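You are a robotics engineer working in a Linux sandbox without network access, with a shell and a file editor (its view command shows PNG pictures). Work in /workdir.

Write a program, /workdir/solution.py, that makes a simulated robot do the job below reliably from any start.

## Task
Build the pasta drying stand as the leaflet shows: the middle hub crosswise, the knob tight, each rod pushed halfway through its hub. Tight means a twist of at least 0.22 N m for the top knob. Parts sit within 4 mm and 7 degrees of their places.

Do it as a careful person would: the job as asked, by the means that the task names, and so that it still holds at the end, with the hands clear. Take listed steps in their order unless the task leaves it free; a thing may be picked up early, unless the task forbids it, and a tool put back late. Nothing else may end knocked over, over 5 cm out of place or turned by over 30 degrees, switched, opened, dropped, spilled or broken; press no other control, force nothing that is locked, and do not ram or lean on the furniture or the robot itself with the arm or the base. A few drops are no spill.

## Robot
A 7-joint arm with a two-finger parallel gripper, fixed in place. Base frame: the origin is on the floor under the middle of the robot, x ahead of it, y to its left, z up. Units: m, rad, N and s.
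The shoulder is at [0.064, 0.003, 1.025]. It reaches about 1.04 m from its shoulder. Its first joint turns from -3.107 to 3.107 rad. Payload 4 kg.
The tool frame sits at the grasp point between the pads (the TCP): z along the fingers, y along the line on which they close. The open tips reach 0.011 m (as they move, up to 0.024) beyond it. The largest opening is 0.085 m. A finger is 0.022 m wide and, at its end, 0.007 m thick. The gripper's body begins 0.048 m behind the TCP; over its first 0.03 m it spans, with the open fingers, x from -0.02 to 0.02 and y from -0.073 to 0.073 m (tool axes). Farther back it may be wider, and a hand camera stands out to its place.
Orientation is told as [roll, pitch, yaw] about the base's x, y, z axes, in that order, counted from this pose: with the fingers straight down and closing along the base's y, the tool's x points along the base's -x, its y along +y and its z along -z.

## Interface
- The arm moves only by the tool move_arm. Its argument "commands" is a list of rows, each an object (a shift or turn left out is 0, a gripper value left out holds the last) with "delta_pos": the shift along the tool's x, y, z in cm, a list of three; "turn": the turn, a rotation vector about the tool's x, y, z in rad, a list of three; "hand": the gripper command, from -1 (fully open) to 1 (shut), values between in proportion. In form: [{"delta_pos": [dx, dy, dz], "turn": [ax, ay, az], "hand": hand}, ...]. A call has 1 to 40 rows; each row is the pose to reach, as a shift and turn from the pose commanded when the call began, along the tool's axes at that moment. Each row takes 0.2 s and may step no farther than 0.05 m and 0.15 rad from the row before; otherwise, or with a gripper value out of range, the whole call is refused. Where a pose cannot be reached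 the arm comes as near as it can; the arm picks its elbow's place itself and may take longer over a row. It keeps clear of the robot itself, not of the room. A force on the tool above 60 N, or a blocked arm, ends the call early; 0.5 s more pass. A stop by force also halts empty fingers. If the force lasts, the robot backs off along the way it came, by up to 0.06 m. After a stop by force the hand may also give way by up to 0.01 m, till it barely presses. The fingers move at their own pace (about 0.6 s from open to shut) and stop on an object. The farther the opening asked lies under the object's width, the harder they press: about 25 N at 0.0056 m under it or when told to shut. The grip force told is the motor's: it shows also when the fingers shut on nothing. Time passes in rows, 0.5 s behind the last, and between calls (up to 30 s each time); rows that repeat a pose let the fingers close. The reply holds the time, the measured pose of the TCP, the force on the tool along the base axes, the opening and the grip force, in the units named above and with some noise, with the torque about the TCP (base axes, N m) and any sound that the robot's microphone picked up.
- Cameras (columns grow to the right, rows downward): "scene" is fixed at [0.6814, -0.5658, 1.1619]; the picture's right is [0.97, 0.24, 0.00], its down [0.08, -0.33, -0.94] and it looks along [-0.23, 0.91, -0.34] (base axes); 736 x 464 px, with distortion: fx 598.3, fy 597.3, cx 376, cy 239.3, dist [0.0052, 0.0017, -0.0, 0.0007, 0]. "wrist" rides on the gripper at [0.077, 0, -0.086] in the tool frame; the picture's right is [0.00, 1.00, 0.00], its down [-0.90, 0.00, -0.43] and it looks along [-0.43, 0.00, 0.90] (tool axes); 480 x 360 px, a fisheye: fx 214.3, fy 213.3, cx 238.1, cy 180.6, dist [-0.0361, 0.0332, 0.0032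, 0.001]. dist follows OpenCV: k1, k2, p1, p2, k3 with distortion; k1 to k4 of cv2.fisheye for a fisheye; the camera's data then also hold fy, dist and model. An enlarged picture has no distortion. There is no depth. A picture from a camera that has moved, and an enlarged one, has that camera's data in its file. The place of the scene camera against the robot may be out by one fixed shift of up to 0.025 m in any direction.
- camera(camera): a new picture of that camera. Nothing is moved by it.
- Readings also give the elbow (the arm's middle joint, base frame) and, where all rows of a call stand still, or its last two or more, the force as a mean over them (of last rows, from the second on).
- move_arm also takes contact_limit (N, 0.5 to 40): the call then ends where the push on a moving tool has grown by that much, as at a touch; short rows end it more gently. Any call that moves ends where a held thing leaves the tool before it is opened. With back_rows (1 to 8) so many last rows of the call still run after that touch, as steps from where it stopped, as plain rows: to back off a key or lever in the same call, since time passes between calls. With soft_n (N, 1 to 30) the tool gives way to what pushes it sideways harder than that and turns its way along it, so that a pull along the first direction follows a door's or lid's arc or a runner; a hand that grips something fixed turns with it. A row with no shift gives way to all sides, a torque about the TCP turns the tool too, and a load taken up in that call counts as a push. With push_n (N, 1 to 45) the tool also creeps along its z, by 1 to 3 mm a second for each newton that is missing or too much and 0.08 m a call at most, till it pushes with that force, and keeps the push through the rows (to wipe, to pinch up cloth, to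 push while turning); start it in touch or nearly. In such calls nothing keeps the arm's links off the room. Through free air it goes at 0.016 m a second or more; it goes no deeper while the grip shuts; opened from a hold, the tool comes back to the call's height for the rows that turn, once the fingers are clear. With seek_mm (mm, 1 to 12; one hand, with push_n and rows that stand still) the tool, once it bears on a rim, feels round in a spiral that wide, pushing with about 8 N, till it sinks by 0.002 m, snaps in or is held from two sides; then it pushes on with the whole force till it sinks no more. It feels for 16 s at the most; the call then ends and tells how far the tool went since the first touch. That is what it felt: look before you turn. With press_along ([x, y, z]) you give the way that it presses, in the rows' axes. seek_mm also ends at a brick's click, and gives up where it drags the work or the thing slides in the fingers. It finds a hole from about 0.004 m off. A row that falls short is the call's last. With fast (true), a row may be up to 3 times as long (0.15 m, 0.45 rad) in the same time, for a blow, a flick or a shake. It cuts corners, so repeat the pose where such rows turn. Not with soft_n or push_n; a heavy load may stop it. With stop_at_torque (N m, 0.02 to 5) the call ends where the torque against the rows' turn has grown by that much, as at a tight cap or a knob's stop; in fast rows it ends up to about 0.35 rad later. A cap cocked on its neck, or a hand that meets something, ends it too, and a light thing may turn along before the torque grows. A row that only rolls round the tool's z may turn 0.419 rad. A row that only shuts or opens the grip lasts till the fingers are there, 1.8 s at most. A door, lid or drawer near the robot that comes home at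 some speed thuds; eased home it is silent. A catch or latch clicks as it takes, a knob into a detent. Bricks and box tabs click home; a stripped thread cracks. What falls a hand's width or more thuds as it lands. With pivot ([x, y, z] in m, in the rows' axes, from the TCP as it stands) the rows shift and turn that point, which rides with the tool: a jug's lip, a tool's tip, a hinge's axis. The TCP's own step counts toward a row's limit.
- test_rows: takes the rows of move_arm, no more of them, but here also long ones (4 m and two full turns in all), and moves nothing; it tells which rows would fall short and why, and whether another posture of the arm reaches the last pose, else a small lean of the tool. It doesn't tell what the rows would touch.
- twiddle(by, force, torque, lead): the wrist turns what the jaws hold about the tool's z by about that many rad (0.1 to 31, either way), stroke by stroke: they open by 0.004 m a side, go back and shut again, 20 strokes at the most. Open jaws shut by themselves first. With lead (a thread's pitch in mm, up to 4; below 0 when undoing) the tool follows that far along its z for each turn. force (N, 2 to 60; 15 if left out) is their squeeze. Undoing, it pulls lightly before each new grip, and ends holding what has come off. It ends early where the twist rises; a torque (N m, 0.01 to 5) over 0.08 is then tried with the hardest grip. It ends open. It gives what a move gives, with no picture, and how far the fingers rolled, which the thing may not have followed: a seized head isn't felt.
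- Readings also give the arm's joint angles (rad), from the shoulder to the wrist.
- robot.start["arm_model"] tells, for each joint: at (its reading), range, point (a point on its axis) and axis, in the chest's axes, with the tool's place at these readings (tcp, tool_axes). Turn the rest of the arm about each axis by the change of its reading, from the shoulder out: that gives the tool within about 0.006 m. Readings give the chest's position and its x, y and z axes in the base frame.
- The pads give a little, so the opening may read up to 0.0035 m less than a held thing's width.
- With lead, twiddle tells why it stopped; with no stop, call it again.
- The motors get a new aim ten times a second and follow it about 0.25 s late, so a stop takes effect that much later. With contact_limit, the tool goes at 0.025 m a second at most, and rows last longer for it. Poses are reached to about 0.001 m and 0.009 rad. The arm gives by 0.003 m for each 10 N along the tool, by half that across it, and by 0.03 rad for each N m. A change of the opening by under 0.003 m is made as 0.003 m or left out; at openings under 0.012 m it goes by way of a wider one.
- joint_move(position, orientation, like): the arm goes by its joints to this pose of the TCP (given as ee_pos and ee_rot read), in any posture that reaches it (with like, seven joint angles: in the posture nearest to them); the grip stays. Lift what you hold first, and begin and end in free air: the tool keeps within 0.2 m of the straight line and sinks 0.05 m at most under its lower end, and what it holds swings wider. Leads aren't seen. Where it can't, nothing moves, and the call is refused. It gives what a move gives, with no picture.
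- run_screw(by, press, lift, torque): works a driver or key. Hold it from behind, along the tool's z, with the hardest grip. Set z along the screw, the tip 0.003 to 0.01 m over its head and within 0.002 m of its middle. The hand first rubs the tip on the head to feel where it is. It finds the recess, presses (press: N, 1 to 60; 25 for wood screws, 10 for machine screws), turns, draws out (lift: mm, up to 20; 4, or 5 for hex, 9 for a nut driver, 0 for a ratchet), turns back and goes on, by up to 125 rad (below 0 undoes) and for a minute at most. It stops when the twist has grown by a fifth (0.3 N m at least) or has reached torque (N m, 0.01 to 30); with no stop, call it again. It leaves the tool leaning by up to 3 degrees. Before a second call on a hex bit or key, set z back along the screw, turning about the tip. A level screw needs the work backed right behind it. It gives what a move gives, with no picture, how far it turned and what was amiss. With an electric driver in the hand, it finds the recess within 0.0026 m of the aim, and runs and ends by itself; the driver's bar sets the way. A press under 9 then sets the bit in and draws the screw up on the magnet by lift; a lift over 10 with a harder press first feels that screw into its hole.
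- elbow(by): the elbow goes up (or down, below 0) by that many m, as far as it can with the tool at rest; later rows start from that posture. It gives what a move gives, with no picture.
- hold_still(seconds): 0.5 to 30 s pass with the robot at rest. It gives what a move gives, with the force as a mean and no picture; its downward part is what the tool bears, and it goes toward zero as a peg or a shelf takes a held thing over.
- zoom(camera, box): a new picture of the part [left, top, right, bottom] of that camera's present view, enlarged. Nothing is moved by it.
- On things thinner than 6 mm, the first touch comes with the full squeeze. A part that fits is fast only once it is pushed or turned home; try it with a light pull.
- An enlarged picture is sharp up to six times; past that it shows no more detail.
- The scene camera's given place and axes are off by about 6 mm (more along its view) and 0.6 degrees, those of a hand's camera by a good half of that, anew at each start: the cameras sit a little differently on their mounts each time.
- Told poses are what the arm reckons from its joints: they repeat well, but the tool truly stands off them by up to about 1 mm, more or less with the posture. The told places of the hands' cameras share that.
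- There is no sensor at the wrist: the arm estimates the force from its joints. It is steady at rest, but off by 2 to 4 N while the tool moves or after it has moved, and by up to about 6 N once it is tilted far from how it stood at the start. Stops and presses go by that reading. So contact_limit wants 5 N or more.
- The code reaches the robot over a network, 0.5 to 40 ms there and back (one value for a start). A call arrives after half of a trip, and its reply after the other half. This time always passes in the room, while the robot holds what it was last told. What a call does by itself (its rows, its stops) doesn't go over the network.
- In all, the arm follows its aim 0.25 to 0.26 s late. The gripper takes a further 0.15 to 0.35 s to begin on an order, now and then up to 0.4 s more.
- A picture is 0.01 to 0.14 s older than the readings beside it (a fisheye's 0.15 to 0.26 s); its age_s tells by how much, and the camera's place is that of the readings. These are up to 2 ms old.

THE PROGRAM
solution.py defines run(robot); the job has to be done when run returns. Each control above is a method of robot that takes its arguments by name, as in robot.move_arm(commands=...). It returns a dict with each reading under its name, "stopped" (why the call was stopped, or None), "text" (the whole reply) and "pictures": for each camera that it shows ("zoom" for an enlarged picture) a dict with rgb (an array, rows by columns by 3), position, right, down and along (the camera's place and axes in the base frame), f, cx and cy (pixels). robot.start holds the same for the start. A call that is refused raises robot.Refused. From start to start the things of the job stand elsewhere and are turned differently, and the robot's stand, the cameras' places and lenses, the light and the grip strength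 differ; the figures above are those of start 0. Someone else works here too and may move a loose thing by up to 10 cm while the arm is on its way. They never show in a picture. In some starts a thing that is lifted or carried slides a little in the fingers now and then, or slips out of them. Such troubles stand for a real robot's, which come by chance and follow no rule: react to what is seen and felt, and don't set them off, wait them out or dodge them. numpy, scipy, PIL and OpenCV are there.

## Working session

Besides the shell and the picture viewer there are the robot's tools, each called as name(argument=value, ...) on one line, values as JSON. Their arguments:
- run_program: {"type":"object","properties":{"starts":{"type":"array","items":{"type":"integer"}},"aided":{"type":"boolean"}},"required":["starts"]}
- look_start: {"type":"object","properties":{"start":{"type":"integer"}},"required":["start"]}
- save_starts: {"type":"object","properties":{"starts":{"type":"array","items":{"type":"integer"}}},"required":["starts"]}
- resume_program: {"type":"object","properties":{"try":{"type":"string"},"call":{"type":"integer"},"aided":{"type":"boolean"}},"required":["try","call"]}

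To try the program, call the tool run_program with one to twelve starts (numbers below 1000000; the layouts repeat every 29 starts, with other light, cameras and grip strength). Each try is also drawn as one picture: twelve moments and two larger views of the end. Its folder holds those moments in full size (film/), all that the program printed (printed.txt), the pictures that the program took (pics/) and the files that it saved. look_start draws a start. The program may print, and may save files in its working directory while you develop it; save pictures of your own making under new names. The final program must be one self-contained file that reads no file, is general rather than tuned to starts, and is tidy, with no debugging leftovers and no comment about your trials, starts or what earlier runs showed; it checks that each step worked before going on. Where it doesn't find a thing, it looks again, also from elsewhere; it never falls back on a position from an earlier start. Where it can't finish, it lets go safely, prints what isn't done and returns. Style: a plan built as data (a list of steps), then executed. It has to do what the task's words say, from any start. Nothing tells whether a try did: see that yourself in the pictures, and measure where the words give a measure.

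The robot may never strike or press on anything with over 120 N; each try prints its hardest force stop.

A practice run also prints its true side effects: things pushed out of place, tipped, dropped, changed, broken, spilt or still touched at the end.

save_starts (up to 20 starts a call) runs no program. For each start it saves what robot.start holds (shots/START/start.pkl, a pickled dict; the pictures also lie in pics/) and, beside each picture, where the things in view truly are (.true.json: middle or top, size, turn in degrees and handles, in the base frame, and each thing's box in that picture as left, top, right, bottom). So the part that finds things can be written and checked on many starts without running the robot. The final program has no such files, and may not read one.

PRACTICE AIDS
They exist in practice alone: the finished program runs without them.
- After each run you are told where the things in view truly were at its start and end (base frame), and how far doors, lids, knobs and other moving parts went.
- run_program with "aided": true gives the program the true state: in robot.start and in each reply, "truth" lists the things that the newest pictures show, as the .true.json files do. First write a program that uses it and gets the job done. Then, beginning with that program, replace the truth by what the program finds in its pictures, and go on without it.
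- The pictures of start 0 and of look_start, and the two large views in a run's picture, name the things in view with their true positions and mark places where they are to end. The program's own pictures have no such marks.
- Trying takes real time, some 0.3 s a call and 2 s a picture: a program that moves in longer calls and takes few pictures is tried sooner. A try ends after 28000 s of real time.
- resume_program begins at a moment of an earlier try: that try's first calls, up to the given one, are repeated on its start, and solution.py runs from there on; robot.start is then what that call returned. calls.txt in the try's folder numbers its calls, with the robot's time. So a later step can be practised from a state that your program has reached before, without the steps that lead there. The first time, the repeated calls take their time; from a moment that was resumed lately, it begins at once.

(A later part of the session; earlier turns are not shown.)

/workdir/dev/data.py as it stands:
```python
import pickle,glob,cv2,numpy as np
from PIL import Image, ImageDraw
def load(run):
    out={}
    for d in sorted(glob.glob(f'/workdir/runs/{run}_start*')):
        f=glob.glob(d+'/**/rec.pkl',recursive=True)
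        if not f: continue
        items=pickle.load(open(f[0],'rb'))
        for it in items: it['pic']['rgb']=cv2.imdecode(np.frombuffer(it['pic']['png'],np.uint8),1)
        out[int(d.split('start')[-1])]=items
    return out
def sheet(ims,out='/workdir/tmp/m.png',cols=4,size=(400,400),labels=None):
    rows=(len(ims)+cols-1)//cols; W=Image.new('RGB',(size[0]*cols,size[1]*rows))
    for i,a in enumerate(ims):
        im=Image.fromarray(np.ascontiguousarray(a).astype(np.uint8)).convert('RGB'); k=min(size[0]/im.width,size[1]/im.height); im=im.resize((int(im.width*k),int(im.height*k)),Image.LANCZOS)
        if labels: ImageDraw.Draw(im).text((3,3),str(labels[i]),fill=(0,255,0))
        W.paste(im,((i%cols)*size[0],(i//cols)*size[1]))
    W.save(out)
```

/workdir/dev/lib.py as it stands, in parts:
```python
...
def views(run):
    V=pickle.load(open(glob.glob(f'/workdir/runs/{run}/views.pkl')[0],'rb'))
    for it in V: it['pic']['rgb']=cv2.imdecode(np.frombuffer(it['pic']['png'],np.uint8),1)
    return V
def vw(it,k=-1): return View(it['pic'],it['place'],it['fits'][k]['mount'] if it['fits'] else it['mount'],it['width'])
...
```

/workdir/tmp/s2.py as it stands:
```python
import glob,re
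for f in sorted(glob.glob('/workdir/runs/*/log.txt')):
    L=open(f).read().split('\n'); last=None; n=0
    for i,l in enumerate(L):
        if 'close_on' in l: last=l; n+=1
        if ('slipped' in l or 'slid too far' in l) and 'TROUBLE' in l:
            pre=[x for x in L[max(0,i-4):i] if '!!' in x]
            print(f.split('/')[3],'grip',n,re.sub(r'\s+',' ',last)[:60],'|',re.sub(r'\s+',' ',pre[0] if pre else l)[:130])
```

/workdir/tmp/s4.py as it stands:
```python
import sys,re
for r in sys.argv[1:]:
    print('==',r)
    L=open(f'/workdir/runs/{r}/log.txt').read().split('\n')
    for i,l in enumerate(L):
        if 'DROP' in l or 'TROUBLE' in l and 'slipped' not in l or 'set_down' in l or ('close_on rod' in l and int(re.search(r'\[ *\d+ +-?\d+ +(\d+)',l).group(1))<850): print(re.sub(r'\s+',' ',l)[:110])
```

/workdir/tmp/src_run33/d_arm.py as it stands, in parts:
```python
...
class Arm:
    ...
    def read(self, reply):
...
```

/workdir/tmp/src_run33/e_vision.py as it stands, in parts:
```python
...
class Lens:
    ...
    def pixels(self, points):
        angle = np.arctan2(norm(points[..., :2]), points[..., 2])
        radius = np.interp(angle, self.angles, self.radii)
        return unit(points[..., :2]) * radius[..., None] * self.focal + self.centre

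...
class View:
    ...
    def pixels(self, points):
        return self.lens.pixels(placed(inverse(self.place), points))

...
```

run_program(starts=[59,61,65,67,68,85], aided=true)

```text
start 59: the program ran to its end; ended at 1488 s after 925 calls; force stops 0; side effects: none; picture: runs/033_start59/film.png
truly, at the start (base frame, m): marble foot middle [0.402, 0.373, 0.89], turned -126.0 degrees; collar middle [0.302, 0.695, 0.758], turned -142.0 degrees; hub middle [0.081, 0.527, 0.766], turned -40.0 degrees; collar middle [0.241, 0.578, 0.77], turned 75.0 degrees; hub middle [0.145, 0.59, 0.766], turned -46.0 degrees; collar middle [0.167, 0.42, 0.77], turned -54.0 degrees; hub middle [0.202, 0.694, 0.766], turned 132.0 degrees; drying rod middle [0.483, 0.274, 0.771], turned -45.0 degrees; drying rod middle [0.509, 0.247, 0.771], turned -45.0 degrees; drying rod middle [0.535, 0.221, 0.771], turned -45.0 degrees; drying rod middle [0.561, 0.195, 0.771], turned -45.0 degrees; drying rod middle [0.588, 0.169, 0.771], turned -45.0 degrees; drying rod middle [0.614, 0.143, 0.771], turned -45.0 degrees; top knob middle [0.211, 0.343, 0.769], turned 32.0 degrees; pasta board middle [0.357, 0.4, 0.756], turned -45.0 degrees; pasta stand leaflet middle [0.54, 0.582, 0.873], turned -45.0 degrees
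truly, at the end (base frame, m): marble foot middle [0.403, 0.373, 0.89], turned -126.0 degrees; collar middle [0.403, 0.373, 0.904], turned -126.0 degrees; hub middle [0.403, 0.372, 1.0], turned 144.0 degrees; collar middle [0.403, 0.372, 0.84], turned 54.0 degrees; hub middle [0.402, 0.372, 0.872], turned -34.0 degrees; collar middle [0.403, 0.372, 0.968], turned 54.0 degrees; hub middle [0.403, 0.372, 0.936], turned -126.0 degrees; drying rod middle [0.386, 0.383, 0.871], turned -34.0 degrees; drying rod middle [0.419, 0.36, 0.871], turned -35.0 degrees; drying rod middle [0.391, 0.355, 0.935], turned 54.0 degrees; drying rod middle [0.415, 0.388, 0.935], turned 54.0 degrees; drying rod middle [0.419, 0.36, 0.999], turned -37.0 degrees; drying rod middle [0.386, 0.384, 0.999], turned -37.0 degrees; top knob middle [0.403, 0.373, 1.031], turned -9.0 degrees; pasta board middle [0.357, 0.399, 0.756], turned -45.0 degrees
put the first collar on the post: the part slipped out of the fingers
put the lowest hub on the post: the part slipped out of the fingers
put the second collar on the post: the part slipped out of the fingers
put the middle hub on the post, crosswise: the part slipped out of the fingers
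put the third collar on the post: the part slipped out of the fingers
put the top hub on the post: the part slipped out of the fingers
The stand is built.

start 61: the program ran to its end; ended at 336 s after 267 calls; force stops 0; side effects: none; picture: runs/033_start61/film.png
truly, at the start (base frame, m): marble foot middle [0.489, 0.304, 0.89], turned -139.0 degrees; collar middle [0.17, 0.378, 0.77], turned 26.0 degrees; hub middle [0.152, 0.456, 0.766], turned -40.0 degrees; collar middle [0.335, 0.471, 0.77], turned -135.0 degrees; hub middle [0.216, 0.52, 0.766], turned -46.0 degrees; collar middle [0.302, 0.655, 0.77], turned -52.0 degrees; hub middle [0.238, 0.576, 0.766], turned 133.0 degrees; drying rod middle [0.554, 0.203, 0.771], turned -45.0 degrees; drying rod middle [0.58, 0.177, 0.771], turned -45.0 degrees; drying rod middle [0.606, 0.151, 0.771], turned -45.0 degrees; drying rod middle [0.632, 0.124, 0.771], turned -45.0 degrees; drying rod middle [0.658, 0.098, 0.771], turned -45.0 degrees; drying rod middle [0.684, 0.072, 0.771], turned -45.0 degrees; top knob middle [0.396, 0.181, 0.769], turned -30.0 degrees
truly, at the end (base frame, m): marble foot middle [0.489, 0.304, 0.89], turned -139.0 degrees; collar middle [0.45, 0.141, 0.765], turned -52.0 degrees; hub middle [0.489, 0.304, 0.872], turned -49.0 degrees; collar middle [0.45, 0.35, 0.792], turned -138.0 degrees; hub middle [0.216, 0.52, 0.766], turned -46.0 degrees; collar middle [0.489, 0.304, 0.84], turned -49.0 degrees; hub middle [0.238, 0.576, 0.766], turned 133.0 degrees; drying rod middle [0.554, 0.203, 0.771], turned -45.0 degrees; drying rod middle [0.58, 0.177, 0.771], turned -45.0 degrees; drying rod middle [0.606, 0.151, 0.771], turned -45.0 degrees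; drying rod middle [0.632, 0.124, 0.771], turned -45.0 degrees; drying rod middle [0.658, 0.098, 0.771], turned -45.0 degrees; drying rod middle [0.684, 0.072, 0.771], turned -45.0 degrees; top knob middle [0.396, 0.181, 0.769], turned -30.0 degrees; pasta board middle [0.428, 0.329, 0.756], turned -45.0 degrees
put the first collar on the post: the part slipped out of the fingers
put the first collar on the post: the part slipped out of the fingers
put the second collar on the post: the part slipped out of the fingers
put the second collar on the post: no collar can be taken
put the second collar on the post: no collar can be taken
put the second collar on the post: no collar can be taken
put the second collar on the post: no collar can be taken
put the second collar on the post: no collar can be taken
Not done: put the second collar on the post; put the middle hub on the post, crosswise; put the third collar on the post; put the top hub on the post; screw the knob on, tight; push the first rod of the lowest hub halfway through; push the second rod of the lowest hub halfway through; push the first rod of the middle hub halfway through; push the second rod of the middle hub halfway through; push the first rod of the top hub halfway through; push the second rod of the top hub halfway through; see that every rod is still halfway through

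start 65: the program ran to its end; ended at 443 s after 344 calls; force stops 0; side effects: none; picture: runs/033_start65/film.png
truly, at the start (base frame, m): marble foot middle [0.476, 0.416, 0.89], turned -156.0 degrees; collar middle [0.305, 0.395, 0.77], turned 22.0 degrees; hub middle [0.152, 0.527, 0.766], turned -40.0 degrees; collar middle [0.116, 0.618, 0.77], turned 168.0 degrees; hub middle [0.216, 0.59, 0.766], turned -46.0 degrees; collar middle [0.223, 0.684, 0.77], turned -118.0 degrees; hub middle [0.32, 0.722, 0.766], turned -21.0 degrees; drying rod middle [0.554, 0.274, 0.771], turned -45.0 degrees; drying rod middle [0.58, 0.247, 0.771], turned -45.0 degrees; drying rod middle [0.606, 0.221, 0.771], turned -45.0 degrees; drying rod middle [0.632, 0.195, 0.771], turned -45.0 degrees; drying rod middle [0.658, 0.169, 0.771], turned -45.0 degrees; drying rod middle [0.684, 0.143, 0.771], turned -45.0 degrees; top knob middle [0.426, 0.205, 0.769], turned 37.0 degrees
truly, at the end (base frame, m): marble foot middle [0.476, 0.416, 0.89], turned -156.0 degrees; collar middle [0.476, 0.417, 0.84], turned 115.0 degrees; hub middle [0.476, 0.417, 0.872], turned -66.0 degrees; collar middle [0.476, 0.417, 0.904], turned 114.0 degrees; hub middle [0.402, 0.333, 0.777], turned 0.0 degrees; collar middle [0.383, 0.374, 0.765], turned -146.0 degrees; hub middle [0.476, 0.416, 0.936], turned 24.0 degrees; drying rod middle [0.554, 0.274, 0.771], turned -45.0 degrees; drying rod middle [0.58, 0.247, 0.771], turned -45.0 degrees; drying rod middle [0.606, 0.221, 0.771], turned -45.0 degrees; drying rod middle [0.632, 0.195, 0.771], turned -45.0 degrees; drying rod middle [0.658, 0.169, 0.771], turned -45.0 degrees; drying rod middle [0.684, 0.143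, 0.771], turned -45.0 degrees; top knob middle [0.426, 0.205, 0.769], turned 37.0 degrees; pasta board middle [0.428, 0.4, 0.756], turned -45.0 degrees
put the first collar on the post: the part slipped out of the fingers
put the lowest hub on the post: the part slipped out of the fingers
put the second collar on the post: the part slipped out of the fingers
put the middle hub on the post, crosswise: the part slipped out of the fingers
put the third collar on the post: no collar can be taken
put the third collar on the post: no collar can be taken
put the third collar on the post: no collar can be taken
put the third collar on the post: no collar can be taken
put the third collar on the post: no collar can be taken
put the third collar on the post: no collar can be taken
Not done: put the third collar on the post; put the top hub on the post; screw the knob on, tight; push the first rod of the lowest hub halfway through; push the second rod of the lowest hub halfway through; push the first rod of the middle hub halfway through; push the second rod of the middle hub halfway through; push the first rod of the top hub halfway through; push the second rod of the top hub halfway through; see that every rod is still halfway through

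start 67: the program ran to its end; ended at 1731 s after 1532 calls; force stops 0; side effects: none; picture: runs/033_start67/film.png
truly, at the start (base frame, m): marble foot middle [0.426, 0.361, 0.89], turned -145.0 degrees; collar middle [0.235, 0.604, 0.77], turned -31.0 degrees; hub middle [0.102, 0.503, 0.766], turned -40.0 degrees; collar middle [0.328, 0.595, 0.77], turned -114.0 degrees; hub middle [0.221, 0.513, 0.766], turned 62.0 degrees; collar middle [0.299, 0.666, 0.77], turned 45.0 degrees; hub middle [0.19, 0.706, 0.766], turned -54.0 degrees; drying rod middle [0.504, 0.251, 0.771], turned -45.0 degrees; drying rod middle [0.53, 0.224, 0.771], turned -45.0 degrees; drying rod middle [0.557, 0.198, 0.771], turned -45.0 degrees; drying rod middle [0.583, 0.172, 0.771], turned -45.0 degrees; drying rod middle [0.609, 0.146, 0.771], turned -45.0 degrees; drying rod middle [0.635, 0.12, 0.771], turned -45.0 degrees; top knob middle [0.15, 0.428, 0.769], turned 97.0 degrees; pasta board middle [0.378, 0.376, 0.756], turned -45.0 degrees; pasta stand leaflet middle [0.575, 0.547, 0.873], turned -45.0 degrees
truly, at the end (base frame, m): marble foot middle [0.426, 0.361, 0.89], turned -145.0 degrees; collar middle [0.426, 0.361, 0.84], turned -55.0 degrees; hub middle [0.426, 0.36, 0.872], turned -56.0 degrees; collar middle [0.45, 0.327, 0.795], turned -145.0 degrees; hub middle [0.426, 0.361, 0.936], turned 36.0 degrees; collar middle [0.426, 0.361, 0.904], turned 34.0 degrees; hub middle [0.19, 0.706, 0.766], turned -54.0 degrees; drying rod middle [0.504, 0.251, 0.771], turned -45.0 degrees; drying rod middle [0.53, 0.224, 0.771], turned -45.0 degrees; drying rod middle [0.557, 0.198, 0.771], turned -45.0 degrees; drying rod middle [0.583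, 0.172, 0.771], turned -45.0 degrees; drying rod middle [0.609, 0.146, 0.771], turned -45.0 degrees; drying rod middle [0.635, 0.12, 0.771], turned -45.0 degrees; top knob middle [0.15, 0.428, 0.769], turned 97.0 degrees; pasta board middle [0.378, 0.376, 0.756], turned -45.0 degrees
put the lowest hub on the post: the part slipped out of the fingers
put the second collar on the post: the part slipped out of the fingers
put the middle hub on the post, crosswise: the part slipped out of the fingers
put the third collar on the post: no collar can be taken
put the third collar on the post: no collar can be taken
put the third collar on the post: no collar can be taken
put the third collar on the post: no collar can be taken
put the third collar on the post: no collar can be taken
put the third collar on the post: no collar can be taken
Not done: put the third collar on the post; put the top hub on the post; screw the knob on, tight; push the first rod of the lowest hub halfway through; push the second rod of the lowest hub halfway through; push the first rod of the middle hub halfway through; push the second rod of the middle hub halfway through; push the first rod of the top hub halfway through; push the second rod of the top hub halfway through; see that every rod is still halfway through

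start 68: the program ran to its end; ended at 1535 s after 694 calls; force stops 0; side effects: none; picture: runs/033_start68/film.png
truly, at the start (base frame, m): marble foot middle [0.327, 0.515, 0.89], turned 46.0 degrees; collar middle [0.289, 0.392, 0.77], turned 155.0 degrees; hub middle [0.081, 0.527, 0.766], turned -40.0 degrees; collar middle [0.26, 0.616, 0.77], turned -159.0 degrees; hub middle [0.145, 0.59, 0.766], turned -46.0 degrees; collar middle [0.537, 0.388, 0.77], turned -100.0 degrees; hub middle [0.16, 0.701, 0.766], turned 22.0 degrees; drying rod middle [0.483, 0.274, 0.771], turned -45.0 degrees; drying rod middle [0.509, 0.247, 0.771], turned -45.0 degrees; drying rod middle [0.535, 0.221, 0.771], turned -45.0 degrees; drying rod middle [0.561, 0.195, 0.771], turned -45.0 degrees; drying rod middle [0.588, 0.169, 0.771], turned -45.0 degrees; drying rod middle [0.614, 0.143, 0.771], turned -45.0 degrees; top knob middle [0.184, 0.39, 0.769], turned 160.0 degrees; pasta board middle [0.357, 0.4, 0.756], turned -45.0 degrees
truly, at the end (base frame, m): marble foot middle [0.327, 0.515, 0.89], turned 46.0 degrees; collar middle [0.327, 0.515, 0.968], turned 45.0 degrees; hub middle [0.386, 0.344, 0.772], turned -43.0 degrees; collar middle [0.327, 0.515, 0.84], turned -134.0 degrees; hub middle [0.326, 0.515, 0.872], turned -44.0 degrees; collar middle [0.327, 0.515, 0.904], turned -44.0 degrees; hub middle [0.327, 0.515, 0.936], turned 46.0 degrees; drying rod middle [0.483, 0.274, 0.771], turned -45.0 degrees; drying rod middle [0.509, 0.247, 0.771], turned -45.0 degrees; drying rod middle [0.535, 0.221, 0.771], turned -45.0 degrees; drying rod middle [0.561, 0.195, 0.771], turned -45.0 degrees; drying rod middle [0.588, 0.169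, 0.771], turned -45.0 degrees; drying rod middle [0.614, 0.143, 0.771], turned -45.0 degrees; top knob middle [0.184, 0.39, 0.769], turned 160.0 degrees; pasta board middle [0.357, 0.4, 0.756], turned -45.0 degrees
put the first collar on the post: the part slipped out of the fingers
put the lowest hub on the post: the part slipped out of the fingers
put the second collar on the post: the part slipped out of the fingers
put the middle hub on the post, crosswise: the part slipped out of the fingers
put the third collar on the post: the part slipped out of the fingers
put the top hub on the post: the part slipped out of the fingers
put the top hub on the post: no hub can be taken
put the top hub on the post: no hub can be taken
put the top hub on the post: no hub can be taken
put the top hub on the post: no hub can be taken
put the top hub on the post: no hub can be taken
Not done: put the top hub on the post; screw the knob on, tight; push the first rod of the lowest hub halfway through; push the second rod of the lowest hub halfway through; push the first rod of the middle hub halfway through; push the second rod of the middle hub halfway through; push the first rod of the top hub halfway through; push the second rod of the top hub halfway through; see that every rod is still halfway through

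start 85: the program ran to its end; ended at 1962 s after 1705 calls; force stops 0; side effects: none; picture: runs/033_start85/film.png
truly, at the start (base frame, m): marble foot middle [0.29, 0.339, 0.89], turned -50.0 degrees; collar middle [0.078, 0.684, 0.77], turned 35.0 degrees; hub middle [0.064, 0.532, 0.766], turned -40.0 degrees; collar middle [0.093, 0.581, 0.77], turned -108.0 degrees; hub middle [0.285, 0.596, 0.766], turned 85.0 degrees; collar middle [-0.014, 0.584, 0.77], turned -173.0 degrees; hub middle [0.237, 0.691, 0.766], turned 167.0 degrees; drying rod middle [0.467, 0.281, 0.771], turned -45.0 degrees; drying rod middle [0.494, 0.255, 0.771], turned -45.0 degrees; drying rod middle [0.52, 0.229, 0.771], turned -45.0 degrees; drying rod middle [0.546, 0.203, 0.771], turned -45.0 degrees; drying rod middle [0.573, 0.177, 0.771], turned -45.0 degrees; drying rod middle [0.599, 0.151, 0.771], turned -45.0 degrees; top knob middle [0.146, 0.389, 0.769], turned 163.0 degrees; pasta board middle [0.341, 0.407, 0.756], turned -45.0 degrees
truly, at the end (base frame, m): marble foot middle [0.29, 0.339, 0.89], turned -50.0 degrees; collar middle [0.289, 0.339, 0.84], turned 41.0 degrees; hub middle [0.289, 0.339, 0.936], turned -140.0 degrees; collar middle [0.289, 0.339, 0.904], turned 41.0 degrees; hub middle [0.289, 0.339, 0.872], turned 128.0 degrees; collar middle [0.328, 0.293, 0.792], turned 130.0 degrees; hub middle [0.237, 0.691, 0.766], turned 167.0 degrees; drying rod middle [0.467, 0.281, 0.771], turned -45.0 degrees; drying rod middle [0.494, 0.255, 0.771], turned -45.0 degrees; drying rod middle [0.52, 0.229, 0.771], turned -45.0 degrees; drying rod middle [0.546, 0.203, 0.771], turned -45.0 degrees; drying rod middle [0.573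, 0.177, 0.771], turned -45.0 degrees; drying rod middle [0.599, 0.151, 0.771], turned -45.0 degrees; top knob middle [0.146, 0.389, 0.769], turned 163.0 degrees; pasta board middle [0.341, 0.407, 0.756], turned -45.0 degrees
put the first collar on the post: the part slipped out of the fingers
put the lowest hub on the post: the part slipped out of the fingers
put the lowest hub on the post: the part slipped out of the fingers
put the second collar on the post: the part slipped out of the fingers
put the middle hub on the post, crosswise: the part slipped out of the fingers
put the third collar on the post: no collar can be taken
put the third collar on the post: no collar can be taken
put the third collar on the post: no collar can be taken
put the third collar on the post: no collar can be taken
put the third collar on the post: no collar can be taken
put the third collar on the post: no collar can be taken
Not done: put the third collar on the post; put the top hub on the post; screw the knob on, tight; push the first rod of the lowest hub halfway through; push the second rod of the lowest hub halfway through; push the first rod of the middle hub halfway through; push the second rod of the middle hub halfway through; push the first rod of the top hub halfway through; push the second rod of the top hub halfway through; see that every rod is still halfway through
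```

```bash
cd /workdir && python3 tmp/s4.py 033_start61 033_start65 033_start67 033_start68 033_start85; python3 tmp/s2.py 2>/dev/null | tail -50
```

```text
== 033_start61
 107.1 #81 DROP collar [-38.9 45.6 301.9]
 263.9 #203 DROP collar [-45.9 -66.6 247.8]
 320.1 #263 TROUBLE no collar can be taken
 320.1 #263 TROUBLE no collar can be taken
 320.1 #263 TROUBLE no collar can be taken
 320.1 #263 TROUBLE no collar can be taken
 320.1 #263 TROUBLE no collar can be taken
== 033_start65
 102.5 #91 DROP collar [-54.9 -24.2 301.9]
 206.8 #167 DROP hub [-72.4 -81. 245.4]
 287.0 #227 DROP collar [-69.5 -26.7 281.3]
 365.9 #280 DROP hub [-136.6 167. 258.7]
 412.0 #316 TROUBLE no collar can be taken
 419.3 #322 TROUBLE no collar can be taken
 425.5 #328 TROUBLE no collar can be taken
 429.2 #332 TROUBLE no collar can be taken
 433.1 #336 TROUBLE no collar can be taken
 436.8 #340 TROUBLE no collar can be taken
== 033_start67
 144.8 #111 DROP hub [-101. 28.5 219.2]
 226.8 #172 DROP collar [ 35. -49. 301.9]
 460.1 #391 DROP hub [-37.5 51.9 293.4]
 763.4 #662 TROUBLE no collar can be taken
 962.3 #835 TROUBLE no collar can be taken
1141.7 #1007 TROUBLE no collar can be taken
1349.1 #1185 TROUBLE no collar can be taken
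1516.7 #1354 TROUBLE no collar can be taken
1720.9 #1528 TROUBLE no collar can be taken
== 033_start68
 96.2 #73 DROP collar [-43.5 -41.5 302.7]
 166.3 #124 DROP hub [-149.4 -69.4 139.2]
 244.3 #184 DROP collar [125.5 -83.9 183. ]
 311.7 #235 DROP hub [ 43.4 -42. 297.9]
 428.4 #309 set_down 
 476.5 #328 set_down 
 477.5 #329 DROP collar [ 56.4 -170.6 59.2]
 519.6 #350 set_down 
 587.9 #398 DROP hub [ -4.3 -95.8 240.9]
 632.0 #417 set_down 
 682.1 #431 set_down 
 733.5 #445 set_down 
 780.9 #459 TROUBLE no hub can be taken
 780.9 #459 set_down 
 821.4 #473 set_down 
 867.0 #487 set_down 
 912.7 #501 set_down 
 959.2 #515 TROUBLE no hub can be taken
 959.2 #515 set_down 
1006.7 #529 set_down 
1055.8 #543 set_down 
1103.5 #557 set_down 
1151.8 #571 TROUBLE no hub can be taken
1151.8 #571 set_down 
1196.0 #585 set_down 
1241.2 #599 set_down 
1288.2 #613 set_down 
1335.7 #627 TROUBLE no hub can be taken
1335.7 #627 set_down 
1379.2 #641 set_down 
1426.9 #655 set_down 
1473.0 #669 set_down 
1517.7 #683 TROUBLE no hub can be taken
1517.7 #683 set_down 
== 033_start85
 110.1 #93 DROP collar [-146.4 147.9 142.4]
 206.5 #168 DROP hub [130.6 99.7 289.4]
 276.2 #220 DROP collar [ 38.3 -45.5 301.7]
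 497.8 #413 set_down 
 800.0 #652 DROP hub [ 0.4 0.1 295. ]
1008.2 #839 TROUBLE no collar can be taken
1192.3 #1011 TROUBLE no collar can be taken
1385.0 #1183 TROUBLE no collar can be taken
1568.1 #1353 TROUBLE no collar can be taken
1771.1 #1531 TROUBLE no collar can be taken
1943.5 #1701 TROUBLE no collar can be taken
031_start47 grip 16 1027.4 #575 close_on rod [642 276 784] [45 0 25] w 0.010 cos | 1037.1 #581 !! move_arm thud [0.5755, 0.2797, 0.9542] 0.0196 
032_start59 grip 1  91.9 #69 close_on collar [164 419 782] [36 0 20] w 0.026 co |  105.3 #77 !! move_arm thud [0.3663, 0.3215, 1.0664] 0.0339 
032_start59 grip 5  278.0 #218 close_on hub [142 595 782] [-46 0 20] w 0.040 co |  287.2 #223 !! move_arm thud [0.1917, 0.4845, 0.9068] 0.0476 
032_start61 grip 1  99.6 #73 close_on collar [332 474 782] [-45 0 20] w 0.026 c |  106.8 #77 !! move_arm stopped in row 4: the held thing left the tool None [0.3772, 0.4258, 0.9207] 0.0 
032_start61 grip 3  183.3 #138 close_on hub [148 460 781] [-40 0 20] w 0.040 co |  193.8 #144 !! move_arm thud [0.3467, 0.3876, 0.9857] 0.0484 
032_start61 grip 5  246.7 #185 close_on collar [299 653 782] [38 0 20] w 0.026  |  265.3 #198 !! move_arm thud [0.4864, 0.3017, 1.0621] 0.0348 
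032_start61 grip 6  283.5 #213 close_on hub [213 517 778] [44 0 20] w 0.066 cos |  308.6 #230 TROUBLE the part slipped out of the fingers
032_start61 grip 7  320.9 #240 close_on collar [166 376 782] [26 0 20] w 0.026  |  335.1 #248 !! move_arm thud [0.442, 0.2619, 1.0656] 0.034 
032_start62 grip 1  97.7 #69 close_on collar [168 636 782] [48 0 20] w 0.026 co |  113.7 #80 !! move_arm thud [0.4814, 0.4844, 1.0619] 0.034 
032_start62 grip 2  132.8 #95 close_on hub [162 529 782] [102 0 20] w 0.040 cos |  148.4 #104 !! move_arm thud [0.4343, 0.3351, 0.9861] 0.0484 
032_start62 grip 4  212.2 #155 close_on collar [546 359 782] [132 0 20] w 0.026 |  222.4 #161 !! move_arm thud [0.5247, 0.4355, 1.066] 0.0344 
032_start62 grip 6  343.6 #274 close_on hub [255 622 782] [134 0 20] w 0.040 co |  357.5 #282 !! move_arm thud [0.4331, 0.4455, 1.0664] 0.0484 
032_start62 grip 8  483.1 #377 close_on collar [389 364 782] [ 7 0 20] w 0.026  |  502.7 #391 TROUBLE the part slipped out of the fingers
032_start67 grip 1  98.5 #71 close_on collar [324 597 781] [-24 0 20] w 0.026 c |  106.8 #76 !! move_arm thud [0.3575, 0.5039, 0.9442] 0.0339 
032_start67 grip 3  158.4 #119 close_on hub [218 515 777] [-28 0 20] w 0.066 co |  169.9 #126 !! move_arm thud [0.3738, 0.3241, 1.0614] 0.0741 
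032_start67 grip 6  281.1 #208 close_on hub [193 702 781] [126 0 20] w 0.040 co |  291.1 #214 !! move_arm thud [0.2832, 0.5115, 0.9443] 0.0488 
032_start67 grip 7  308.4 #229 close_on hub [283 512 781] [81 0 20] w 0.040 cos |  314.1 #232 !! move_arm stopped in row 4: the held thing left the tool None [0.2824, 0.512, 0.8242] 0.0 
032_start67 grip 9  360.9 #269 close_on collar [233 600 781] [58 0 20] w 0.026  |  370.3 #275 !! move_arm thud [0.326, 0.416, 0.9855] 0.0347 
032_start71 grip 1  86.1 #63 close_on collar [265 525 780] [-43 0 20] w 0.026 c |  95.9 #68 !! move_arm thud [0.322, 0.5144, 0.9447] 0.0341 
032_start71 grip 4  199.0 #152 close_on collar [228 566 780] [35 0 20] w 0.026  |  207.6 #157 !! move_arm thud, thud [0.3047, 0.5336, 0.9443] 0.0347 
032_start71 grip 6  262.1 #200 close_on hub [112 633 780] [140 0 20] w 0.040 co |  274.8 #207 !! move_arm thud [0.378, 0.5002, 1.0648] 0.0484 
032_start71 grip 12  529.1 #358 close_on hub [374 494 802] [235 0 -40] w 0.040 c |  542.6 #365 !! move_arm thud [0.3585, 0.4095, 0.9081] 0.0484 
032_start85 grip 3  431.7 #355 close_on hub [285 591 781] [85 0 20] w 0.040 cos |  443.7 #362 !! move_arm thud [0.3577, 0.4053, 1.0077] 0.0484 
033_start59 grip 1  87.9 #67 close_on collar [164 419 782] [36 0 20] w 0.026 co |  96.7 #72 !! move_arm thud [0.2311, 0.3869, 0.9062] 0.0339 
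033_start59 grip 3  178.1 #137 close_on hub [ 86 525 781] [140 0 20] w 0.040 co |  192.3 #145 !! move_arm thud [0.4051, 0.2781, 1.0254] 0.0476 
033_start59 grip 5  256.2 #192 close_on collar [233 388 782] [42 0 11] w 0.026  |  266.3 #198 !! move_arm thud [0.3668, 0.3212, 1.0667] 0.0339 
033_start59 grip 7  321.4 #242 close_on hub [206 692 781] [132 0 20] w 0.040 co |  338.6 #252 !! move_arm thud [0.3667, 0.319, 1.0655] 0.0483 
033_start59 grip 10  458.0 #325 close_on collar [284 359 783] [165 0 -29] w 0.02 |  476.1 #336 TROUBLE the part slipped out of the fingers
033_start59 grip 13  595.7 #399 close_on hub [368 237 792] [-106 0 -29] w 0.066  |  612.2 #409 TROUBLE the part slipped out of the fingers
033_start61 grip 1  96.9 #75 close_on collar [333 474 781] [-45 0 20] w 0.026 c |  108.3 #82 !! move_arm thud [0.4476, 0.3526, 1.0651] 0.0348 
033_start61 grip 2  143.7 #114 close_on collar [299 653 781] [38 0 20] w 0.026  |  150.7 #118 !! move_arm stopped in row 5: the held thing left the tool None [0.3337, 0.5573, 0.8845] 0.0 
033_start61 grip 5  252.9 #197 close_on collar [172 374 781] [116 0 20] w 0.026 |  264.8 #204 !! move_arm thud [0.4464, 0.2328, 1.0108] 0.0348 
033_start65 grip 1  92.0 #85 close_on collar [369 347 782] [-25 0 20] w 0.026 c |  103.6 #92 !! move_arm thud [0.4171, 0.391, 1.064] 0.0338 
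033_start65 grip 3  194.1 #160 close_on hub [212 594 781] [-46 0 20] w 0.040 co |  208.2 #168 !! move_arm thud [0.3983, 0.3349, 1.0113] 0.0482 
033_start65 grip 5  275.6 #220 close_on collar [227 683 781] [152 0 20] w 0.026 |  288.1 #228 !! move_arm thud [0.4085, 0.3875, 1.0446] 0.0349 
033_start65 grip 7  356.0 #275 close_on hub [319 718 777] [69 0 20] w 0.066 cos |  367.0 #281 !! move_arm thud [0.338, 0.5808, 1.0221] 0.0742 
033_start67 grip 2  135.9 #106 close_on hub [218 515 776] [-28 0 20] w 0.066 co |  146.4 #112 !! move_arm thud [0.3209, 0.3878, 0.9817] 0.0745 
033_start67 grip 4  215.2 #165 close_on collar [331 504 780] [136 0 20] w 0.026 |  228.4 #173 !! move_arm thud [0.4631, 0.3085, 1.0632] 0.0339 
033_start67 grip 6  447.8 #382 close_on hub [315 384 784] [ 8 0 29] w 0.066 cos |  463.1 #392 !! move_arm thud [0.3921, 0.4094, 1.0612] 0.0741 
033_start68 grip 1  86.1 #68 close_on collar [285 394 782] [-25 0 20] w 0.026 c |  97.6 #74 !! move_arm thud [0.2805, 0.4704, 1.0666] 0.0345 
033_start68 grip 3  157.9 #120 close_on hub [ 85 523 782] [140 0 20] w 0.040 co |  173.3 #129 TROUBLE the part slipped out of the fingers
033_start68 grip 5  236.5 #180 close_on collar [536 384 782] [80 0 20] w 0.026  |  245.4 #185 !! move_arm thud [0.4541, 0.4266, 0.9461] 0.0341 
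033_start68 grip 7  298.5 #227 close_on hub [161 698 778] [112 0 20] w 0.066 co |  312.8 #236 !! move_arm thud [0.3731, 0.4699, 1.062] 0.0744 
033_start68 grip 10  470.7 #325 close_on collar [368 344 779] [182 0 -50] w 0.02 |  484.1 #334 TROUBLE the part slipped out of the fingers
033_start68 grip 13  577.9 #392 close_on hub [183 445 782] [147 0 11] w 0.040 co |  589.0 #399 !! move_arm thud [0.3245, 0.4177, 1.0092] 0.0484 
033_start85 grip 1  102.7 #89 close_on collar [ 92 577 782] [72 0 20] w 0.026 c |  111.5 #94 !! move_arm thud [0.141, 0.4835, 0.9059] 0.0344 
033_start85 grip 3  174.8 #145 close_on hub [284 591 781] [85 0 20] w 0.040 cos |  182.7 #149 !! move_arm stopped in row 4: the held thing left the tool None [0.3381, 0.529, 0.9175] 0.0 
033_start85 grip 4  196.8 #163 close_on hub [308 568 781] [82 0 20] w 0.040 cos |  207.6 #169 !! move_arm thud [0.4193, 0.4337, 1.0574] 0.0484 
033_start85 grip 6  261.5 #212 close_on collar [-10 585 782] [187 0 20] w 0.026 |  277.3 #221 !! move_arm thud [0.331, 0.2905, 1.065] 0.0344 
033_start85 grip 9  785.0 #642 close_on hub [ 68 529 781] [140 0 20] w 0.040 co |  806.7 #657 TROUBLE the part slipped out of the fingers
```

```bash
cd /workdir && for s in 61 65; do echo == $s; n=$(grep -n DROP runs/033_start$s/log.txt | tail -1 | cut -d: -f1); tail -n +$n runs/033_start$s/log.txt | sed 's/  */ /g' | cut -c1-150 | head -50; done
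```

```text
== 61
 263.9 #203 DROP collar [-45.9 -66.6 247.8]
 264.8 #204 !! move_arm thud [0.4464, 0.2328, 1.0108] 0.0348 
 270.4 #208 TROUBLE the part slipped out of the fingers
 270.4 #208 fetch 
 270.4 #208 search 
 270.4 #208 go [ 443 302 1056] [124 0 25]
 272.5 #210 scan 
 273.6 #213 identify v63 collar 0.29 [277.6 236.4 752.9] moved [-33.2 9.1 -21. ] [84.9 35.3 35.3] err [-172.4 95.4 -12.1] tilt 90
 273.6 #214 identify v64 collar 0.00 [433.2 173.1 764.9] moved [-30.7 -30.2 -9. ] [89.7 9. 9. ] err [-16.8 32.1 -0.1] tilt 90
 273.6 #215 identify v65 collar 0.60 [526. 152.2 764.7] moved [-18.8 14.9 -9.2] [ 41.7 100.9 100.9] err [76. 11.2 -0.3] tilt 90
 273.6 #216 identify v66 collar 0.38 [417. 577.3 764.8] moved [31.2 8. -9.1] [77.2 55.2 55.2] err [-33. 227.3 -27.2] tilt 0
 273.6 #217 identify v67 collar 0.34 [308. 149.5 752.8] moved [-14.8 24.2 -21.1] [ 42.3 100.4 100.4] err [-142. 8.5 -12.2] tilt 90
 273.6 #218 identify v68 collar 0.00 [450.5 139.7 765. ] moved [-22.3 2.4 -8.9] [47.2 95.9 95.9] err [ 0.5 -1.3 -0. ] tilt 90
 273.6 #219 identify v69 collar 0.29 [574.3 191.8 764.9] moved [ 2.5 -29.5 -9. ] [84.9 35.3 35.3] err [124.3 50.8 -0.1] tilt 90
 273.6 #220 identify v70 collar 0.35 [550.2 167.9 764.9] moved [ 17.4 -14.4 -9. ] [84.9 35.3 35.3] err [100.2 26.9 -0.1] tilt 90
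 273.6 #221 identify v71 collar 0.15 [190.8 630.5 764.7] moved [ 18. -25.8 -9.2] [84.9 35.4 35.4] err [-259.2 280.5 -27.3] tilt 0
 273.6 #222 identify v72 collar 0.13 [265.8 344.5 765. ] moved [-12. 9.2 -8.9] [85. 35. 35.] err [-184.2 -5.5 -27. ] tilt 0
 273.6 #222 go [ 609 122 1056] [102 0 25]
 288.0 #225 scan 
 289.1 #228 identify v74 collar 0.91 [449.5 140.1 764.5] moved [-2.8 -3.8 -9.4] [47.1 96. 96. ] err [-0.5 -0.9 -0.5] tilt 90
 290.9 #229 go [180 357 833] [116 0 20]
 297.1 #233 look_again 
 298.1 #235 fit v75 collar 0.07 [170.7 377.4 769.8] moved [ 0.5 0.2 -0. ] [ 0. 0. -0.8] err [-279.3 27.4 -22.2] tilt 0
 298.1 #235 identify v75 collar 0.29 [167.6 352.2 765. ] moved [ -3. -25.2 -4.8] [84.9 35.3 35.3] err [-282.4 2.2 -27. ] tilt 0
 298.1 #235 scan 
 298.1 #237 identify v77 collar 0.17 [399.4 623.3 753. ] moved [ 30.6 28.3 -20.9] [ 41.5 101. 101. ] err [-50.6 273.3 -39. ] tilt 0
 298.1 #238 identify v78 collar 0.20 [-26.6 280.8 752.9] moved [ 0.6 -20.2 -21. ] [ 42.7 100.1 100.1] err [-476.6 -69.2 -39.1] tilt 0
 298.1 #239 identify v79 collar 0.17 [185.4 573.7 764.8] moved [ 8.6 2.7 -9.1] [ 11.6 121.6 121.6] err [-264.6 223.7 -27.2] tilt 0
 298.1 #240 identify v80 collar 0.23 [185.8 574.6 770. ] moved [ -6. -26.5 -3.9] [ 0. 0. 79.4] err [-264.2 224.6 -22. ] tilt 0
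 298.1 #241 identify v81 collar 0.26 [198.2 320.5 753. ] moved [-23.6 16.4 -20.9] [84.9 35.4 35.4] err [-251.8 -29.5 -39. ] tilt 0
 298.1 #242 identify v82 collar 0.13 [-77.2 354.6 752.9] moved [-44. 8.6 -21. ] [74.2 61. 61. ] err [-527.2 4.6 -39.1] tilt 0
 298.1 #243 identify v83 collar 0.37 [ 65.1 532.1 765. ] moved [-21.7 12.1 -8.9] [ 41.7 100.9 100.9] err [-384.9 182.1 -27. ] tilt 0
 298.1 #244 identify v84 collar 0.29 [-20.3 282. 758. ] moved [-41. -10. -15.9] [ 0. 0. 44.9] err [-470.3 -68. -34. ] tilt 0
 298.1 #245 identify v85 collar 0.15 [277.9 546.8 764.8] moved [-15.9 20.7 -9.1] [ 33.8 107.3 107.3] err [-172.1 196.8 -27.2] tilt 0
 298.1 #246 identify v86 collar 0.32 [138.5 347.4 769.7] moved [-26.3 -7.6 -4.2] [ 0. 0. -0.3] err [-311.5 -2.6 -22.3] tilt 0
 298.1 #246 search 
 298.1 #246 go [ 262 477 1056] [116 0 25]
 309.1 #248 scan 
 310.1 #251 identify v88 collar 0.33 [255.3 259.6 752.8] moved [-17.3 -8.9 -21.1] [85. 35.1 35.1] err [-194.7 -90.4 -39.2] tilt 0
 310.1 #252 identify v89 collar 0.00 [187.2 380.4 764.9] moved [22.7 9.9 -9. ] [90. 0.7 0.7] err [-262.8 30.4 -27.1] tilt 0
 310.1 #253 identify v90 collar 0.00 [514.5 693.3 752.8] moved [ 13.9 -7.1 -21.1] [ 41.4 101.1 101.1] err [ 64.5 343.3 -39.2] tilt 0
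 310.1 #254 identify v91 collar 0.22 [ 20.6 280. 752.8] moved [ 3.1 -12.4 -21.1] [69.2 69.4 69.4] err [-429.4 -70. -39.2] tilt 0
 310.1 #255 identify v92 collar 0.00 [356.4 490.3 764.9] moved [-12.2 -30.1 -9. ] [84.9 35.1 35.1] err [-93.6 140.3 -27.1] tilt 0
 310.1 #256 identify v93 collar 0.31 [491. 510.5 769.8] moved [20.4 20. -4.1] [ 0. 0. 45.2] err [ 41. 160.5 -22.2] tilt 0
 310.1 #256 go [ 439 300 1056] [117 0 25]
 319.0 #258 scan 
 320.1 #261 identify v95 collar 0.00 [459.3 120.7 765. ] moved [ 9.8 25.7 -8.9] [ 41.5 101.1 101.1] err [ 9.3 -20.3 0. ] tilt 90
 320.1 #262 identify v96 collar 0.24 [284.6 236.2 764.9] moved [-29.9 15.2 -9. ] [84.9 35.2 35.2] err [-165.4 95.2 -0.1] tilt 90
 320.1 #263 identify v97 collar 0.98 [450.2 140.6 765.2] moved [-38.3 -2.4 -8.7] [47.4 96.1 96.2] err [ 0.2 -0.4 0.2] tilt 90
 320.1 #263 TROUBLE no collar can be taken
== 65
 365.9 #280 DROP hub [-136.6 167. 258.7]
 367.0 #281 !! move_arm thud [0.338, 0.5808, 1.0221] 0.0742 
 373.1 #285 TROUBLE the part slipped out of the fingers
 373.1 #285 fetch 
 373.1 #285 search 
 373.1 #285 go [ 246 551 1058] [69 0 25]
 374.4 #286 scan 
 375.4 #289 identify v86 hub 0.96 [339. 582.9 766. ] moved [-9.7 3.6 -8. ] [ 0. 0. 158.4] err [-1. -0.1 -0. ] tilt 0
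 377.4 #290 go [316 592 833] [-22 0 20]
 381.7 #292 look_again 
 382.7 #294 fit v87 hub 0.97 [339.8 583.2 766. ] moved [0.7 0.3 0.1] [0. 0. 0.] err [-0.2 0.2 0. ] tilt 0
 382.7 #294 go [317 592 833] [-22 0 20]
 383.8 #295 close_on hub [335 585 781] [-22 0 20] w 0.040 cost 0.33
 390.0 #298 go [ 417 390 1066] [24 0 20]
 393.1 #300 measure_hold 
 394.1 #302 hold v88 hub 0.89 [ 420.5 392.6 1048. ] moved [-0.1 0. -2.1] [-0.9 1.7 -0. ] err [-0.5 -0.4 -1. ] tilt 0
 394.1 #302 measure_stand 
 394.1 #303 fit v89 foot 0.88 [475.8 416.3 752. ] moved [ 0. -0.2 0. ] [0. 0. 0.2] err [-0.2 0.3 -0. ] tilt 0
 394.1 #303 go [ 471 414 1064] [24 0 22]
 406.6 #311 release 
 409.1 #313 go [379 370 984] [24 0 43]
 412.0 #316 fit v90 hub 0.81 [476.8 416.3 935. ] moved [ 0.9 -0. -1. ] [ 0.1 -0.1 -0.4] err [ 0.8 0.3 -1. ] tilt 0
 412.0 #316 carry_out ===== put the third collar on the post (real 495)
 412.0 #316 fetch 
 412.0 #316 search 
 412.0 #316 TROUBLE no collar can be taken
 412.0 #316 fetch 
 412.0 #316 search 
 412.0 #316 go [ 404 385 1058] [25 0 25]
 418.3 #319 scan 
 419.3 #322 identify v92 collar 1.00 [382.9 374.2 765. ] moved [-4.5 -2.3 -9. ] [68.6 70.4 70.4] err [-0.1 0.2 -0. ] tilt 90
 419.3 #322 TROUBLE no collar can be taken
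 419.3 #322 fetch 
 419.3 #322 search 
 419.3 #322 go [ 404 385 1058] [25 0 25]
 424.5 #325 scan 
 425.5 #328 identify v94 collar 1.00 [383.3 375.1 765. ] moved [-3.7 -4.2 -9. ] [68.5 70.4 70.4] err [ 0.3 1.1 -0. ] tilt 90
 425.5 #328 TROUBLE no collar can be taken
 425.5 #328 fetch 
 425.5 #328 search 
 425.5 #328 go [ 405 385 1058] [25 0 25]
 428.2 #329 scan 
 429.2 #332 identify v96 collar 0.99 [382.8 374.6 765. ] moved [-1.9 -4.3 -9. ] [68.6 70.3 70.3] err [-0.2 0.6 0. ] tilt 90
 429.2 #332 TROUBLE no collar can be taken
 429.2 #332 fetch 
 429.2 #332 search 
 429.2 #332 go [ 405 385 1058] [25 0 25]
 432.0 #333 scan 
 433.1 #336 identify v98 collar 1.00 [382.5 374.7 765.1] moved [-3.7 -2.1 -8.9] [68.6 70.4 70.4] err [-0.5 0.7 0.1] tilt 90
 433.1 #336 TROUBLE no collar can be taken
```

```bash
cd /workdir && for s in 68; do echo == $s; n=$(grep -n DROP runs/033_start$s/log.txt | tail -1 | cut -d: -f1); tail -n +$n runs/033_start$s/log.txt | sed 's/  */ /g' | cut -c1-150 | head -60; done
```

```text
== 68
 587.9 #398 DROP hub [ -4.3 -95.8 240.9]
 589.0 #399 !! move_arm thud [0.3245, 0.4177, 1.0092] 0.0484 
 594.7 #403 TROUBLE the part slipped out of the fingers
 594.7 #403 fetch 
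 594.7 #403 search 
 594.7 #403 go [ 385 383 1059] [141 0 25]
 596.1 #404 scan 
 597.1 #407 identify v86 hub 0.97 [295.8 395.6 772.6] moved [18. -4.3 -2. ] [ 17.4 118.3 118.3] err [0.8 0.6 0.6] tilt 90
 609.3 #408 go [296 396 836] [163 0 0]
 613.6 #411 look_again 
 614.6 #413 fit v87 hub 0.96 [294.9 395.3 773. ] moved [-0.9 -0.3 0.5] [ 0. -0. 0.] err [-0.1 0.3 1. ] tilt 90
 614.6 #413 go [295 395 836] [163 0 0]
 626.2 #414 close_on hub [295 395 781] [163 0 0] w 0.028 cost 0.15
 632.0 #417 set_down 
 632.0 #417 measure_hold 
 633.1 #419 hold v88 hub 0.90 [295.3 395.7 817.5] moved [-0.3 -0. -0.7] [-0.1 -0.3 -0. ] err [-0.7 -0.3 0.5] tilt 90
 633.1 #419 go [385 344 812] [137 0 1]
 643.2 #421 release 
 645.6 #423 search 
 659.8 #424 go [385 344 836] [137 0 0]
 660.7 #425 look_again 
 661.8 #427 fit v89 hub 0.92 [385.3 344. 773.1] moved [-0.1 0.5 -0.2] [ 0. 0. -0.6] err [-0.7 -0. 1.1] tilt 90
 661.8 #427 go [385 344 836] [136 0 0]
 676.3 #428 close_on hub [385 344 781] [136 0 0] w 0.028 cost 0.15
 682.1 #431 set_down 
 682.1 #431 measure_hold 
 683.1 #433 hold v90 hub 0.88 [385. 344. 817.7] moved [ 0.2 -0.1 -1.1] [0.3 0.4 0. ] err [-0. -0. 0.7] tilt 90
 683.1 #433 go [385 344 812] [137 0 -1]
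 693.4 #435 release 
 695.8 #437 search 
 711.0 #438 go [385 344 837] [136 0 0]
 712.0 #439 look_again 
 713.0 #441 fit v91 hub 0.92 [385.6 344.3 773.1] moved [-0. 0.2 -0.7] [-0. -0. -0.2] err [-0.4 0.3 1.1] tilt 90
 713.0 #441 go [385 344 836] [136 0 0]
 727.5 #442 close_on hub [386 344 781] [136 0 0] w 0.028 cost 0.15
 733.5 #445 set_down 
 733.5 #445 measure_hold 
 734.5 #447 hold v92 hub 0.88 [386.2 343.9 818.5] moved [ 0.3 -0.2 -0. ] [0.2 0.3 0. ] err [ 0.2 -0.1 0.5] tilt 90
 734.5 #447 go [384 345 811] [137 0 0]
 743.7 #449 release 
 746.4 #451 search 
 760.5 #452 go [385 344 837] [136 0 0]
 761.5 #453 look_again 
 762.5 #455 fit v93 hub 0.92 [385.2 344.3 773.2] moved [ 0. 0.2 -0.8] [ 0. 0. -0.2] err [0.2 0.3 1.2] tilt 90
 762.5 #455 go [385 344 836] [136 0 0]
 775.0 #456 close_on hub [385 344 781] [136 0 0] w 0.028 cost 0.15
 780.9 #459 TROUBLE no hub can be taken
 780.9 #459 set_down 
 780.9 #459 measure_hold 
 781.9 #461 hold v94 hub 0.87 [385.8 343.7 817.8] moved [ 0.4 -0.4 -1.1] [ 0. -0. 0.1] err [-0.2 -0.3 0.8] tilt 90
 781.9 #461 go [385 344 813] [137 0 0]
 787.2 #463 release 
 789.8 #465 fetch 
 789.8 #465 search 
 802.3 #466 go [385 344 837] [137 0 0]
 803.2 #467 look_again 
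 804.2 #469 fit v95 hub 0.90 [384.9 343.6 773.2] moved [-0.2 0.1 -0.6] [ 0. 0. -0.3] err [-0.1 0.6 1.2] tilt 90
 804.2 #469 go [385 344 836] [136 0 0]
 816.1 #470 close_on hub [385 344 781] [136 0 0] w 0.028 cost 0.15
 821.4 #473 set_down 
```

```bash
cd /workdir && cat > tmp/v1.py <<'E'
exec(open('/workdir/dev/lib.py').read())
ims=[]
for run,pt in (('033_start67',[.45,.327,.795]),('033_start85',[.328,.293,.792]),('033_start61',[.45,.35,.792])):
    V=views(run); k=0
    for i in range(len(V)-1,0,-1):
        it=V[i]
        if it['name']=='wrist' and it['pic'].get('model')=='fisheye':
            v=vw(it); p=v.pixels(np.array(pt))
            if (p>60).all() and (p<v.lens.size-60).all():
                x,y=p.astype(int); ims.append(cv2.resize(it['pic']['rgb'][y-60:y+60,x-60:x+60],None,fx=3,fy=3,interpolation=cv2.INTER_CUBIC)); k+=1
                if k==4: break
    while k<4: ims.append(np.zeros((360,360,3),np.uint8)); k+=1
sheet(ims,cols=4,size=(300,300))
E
python3 tmp/v1.py
```

```text
(no output)
```

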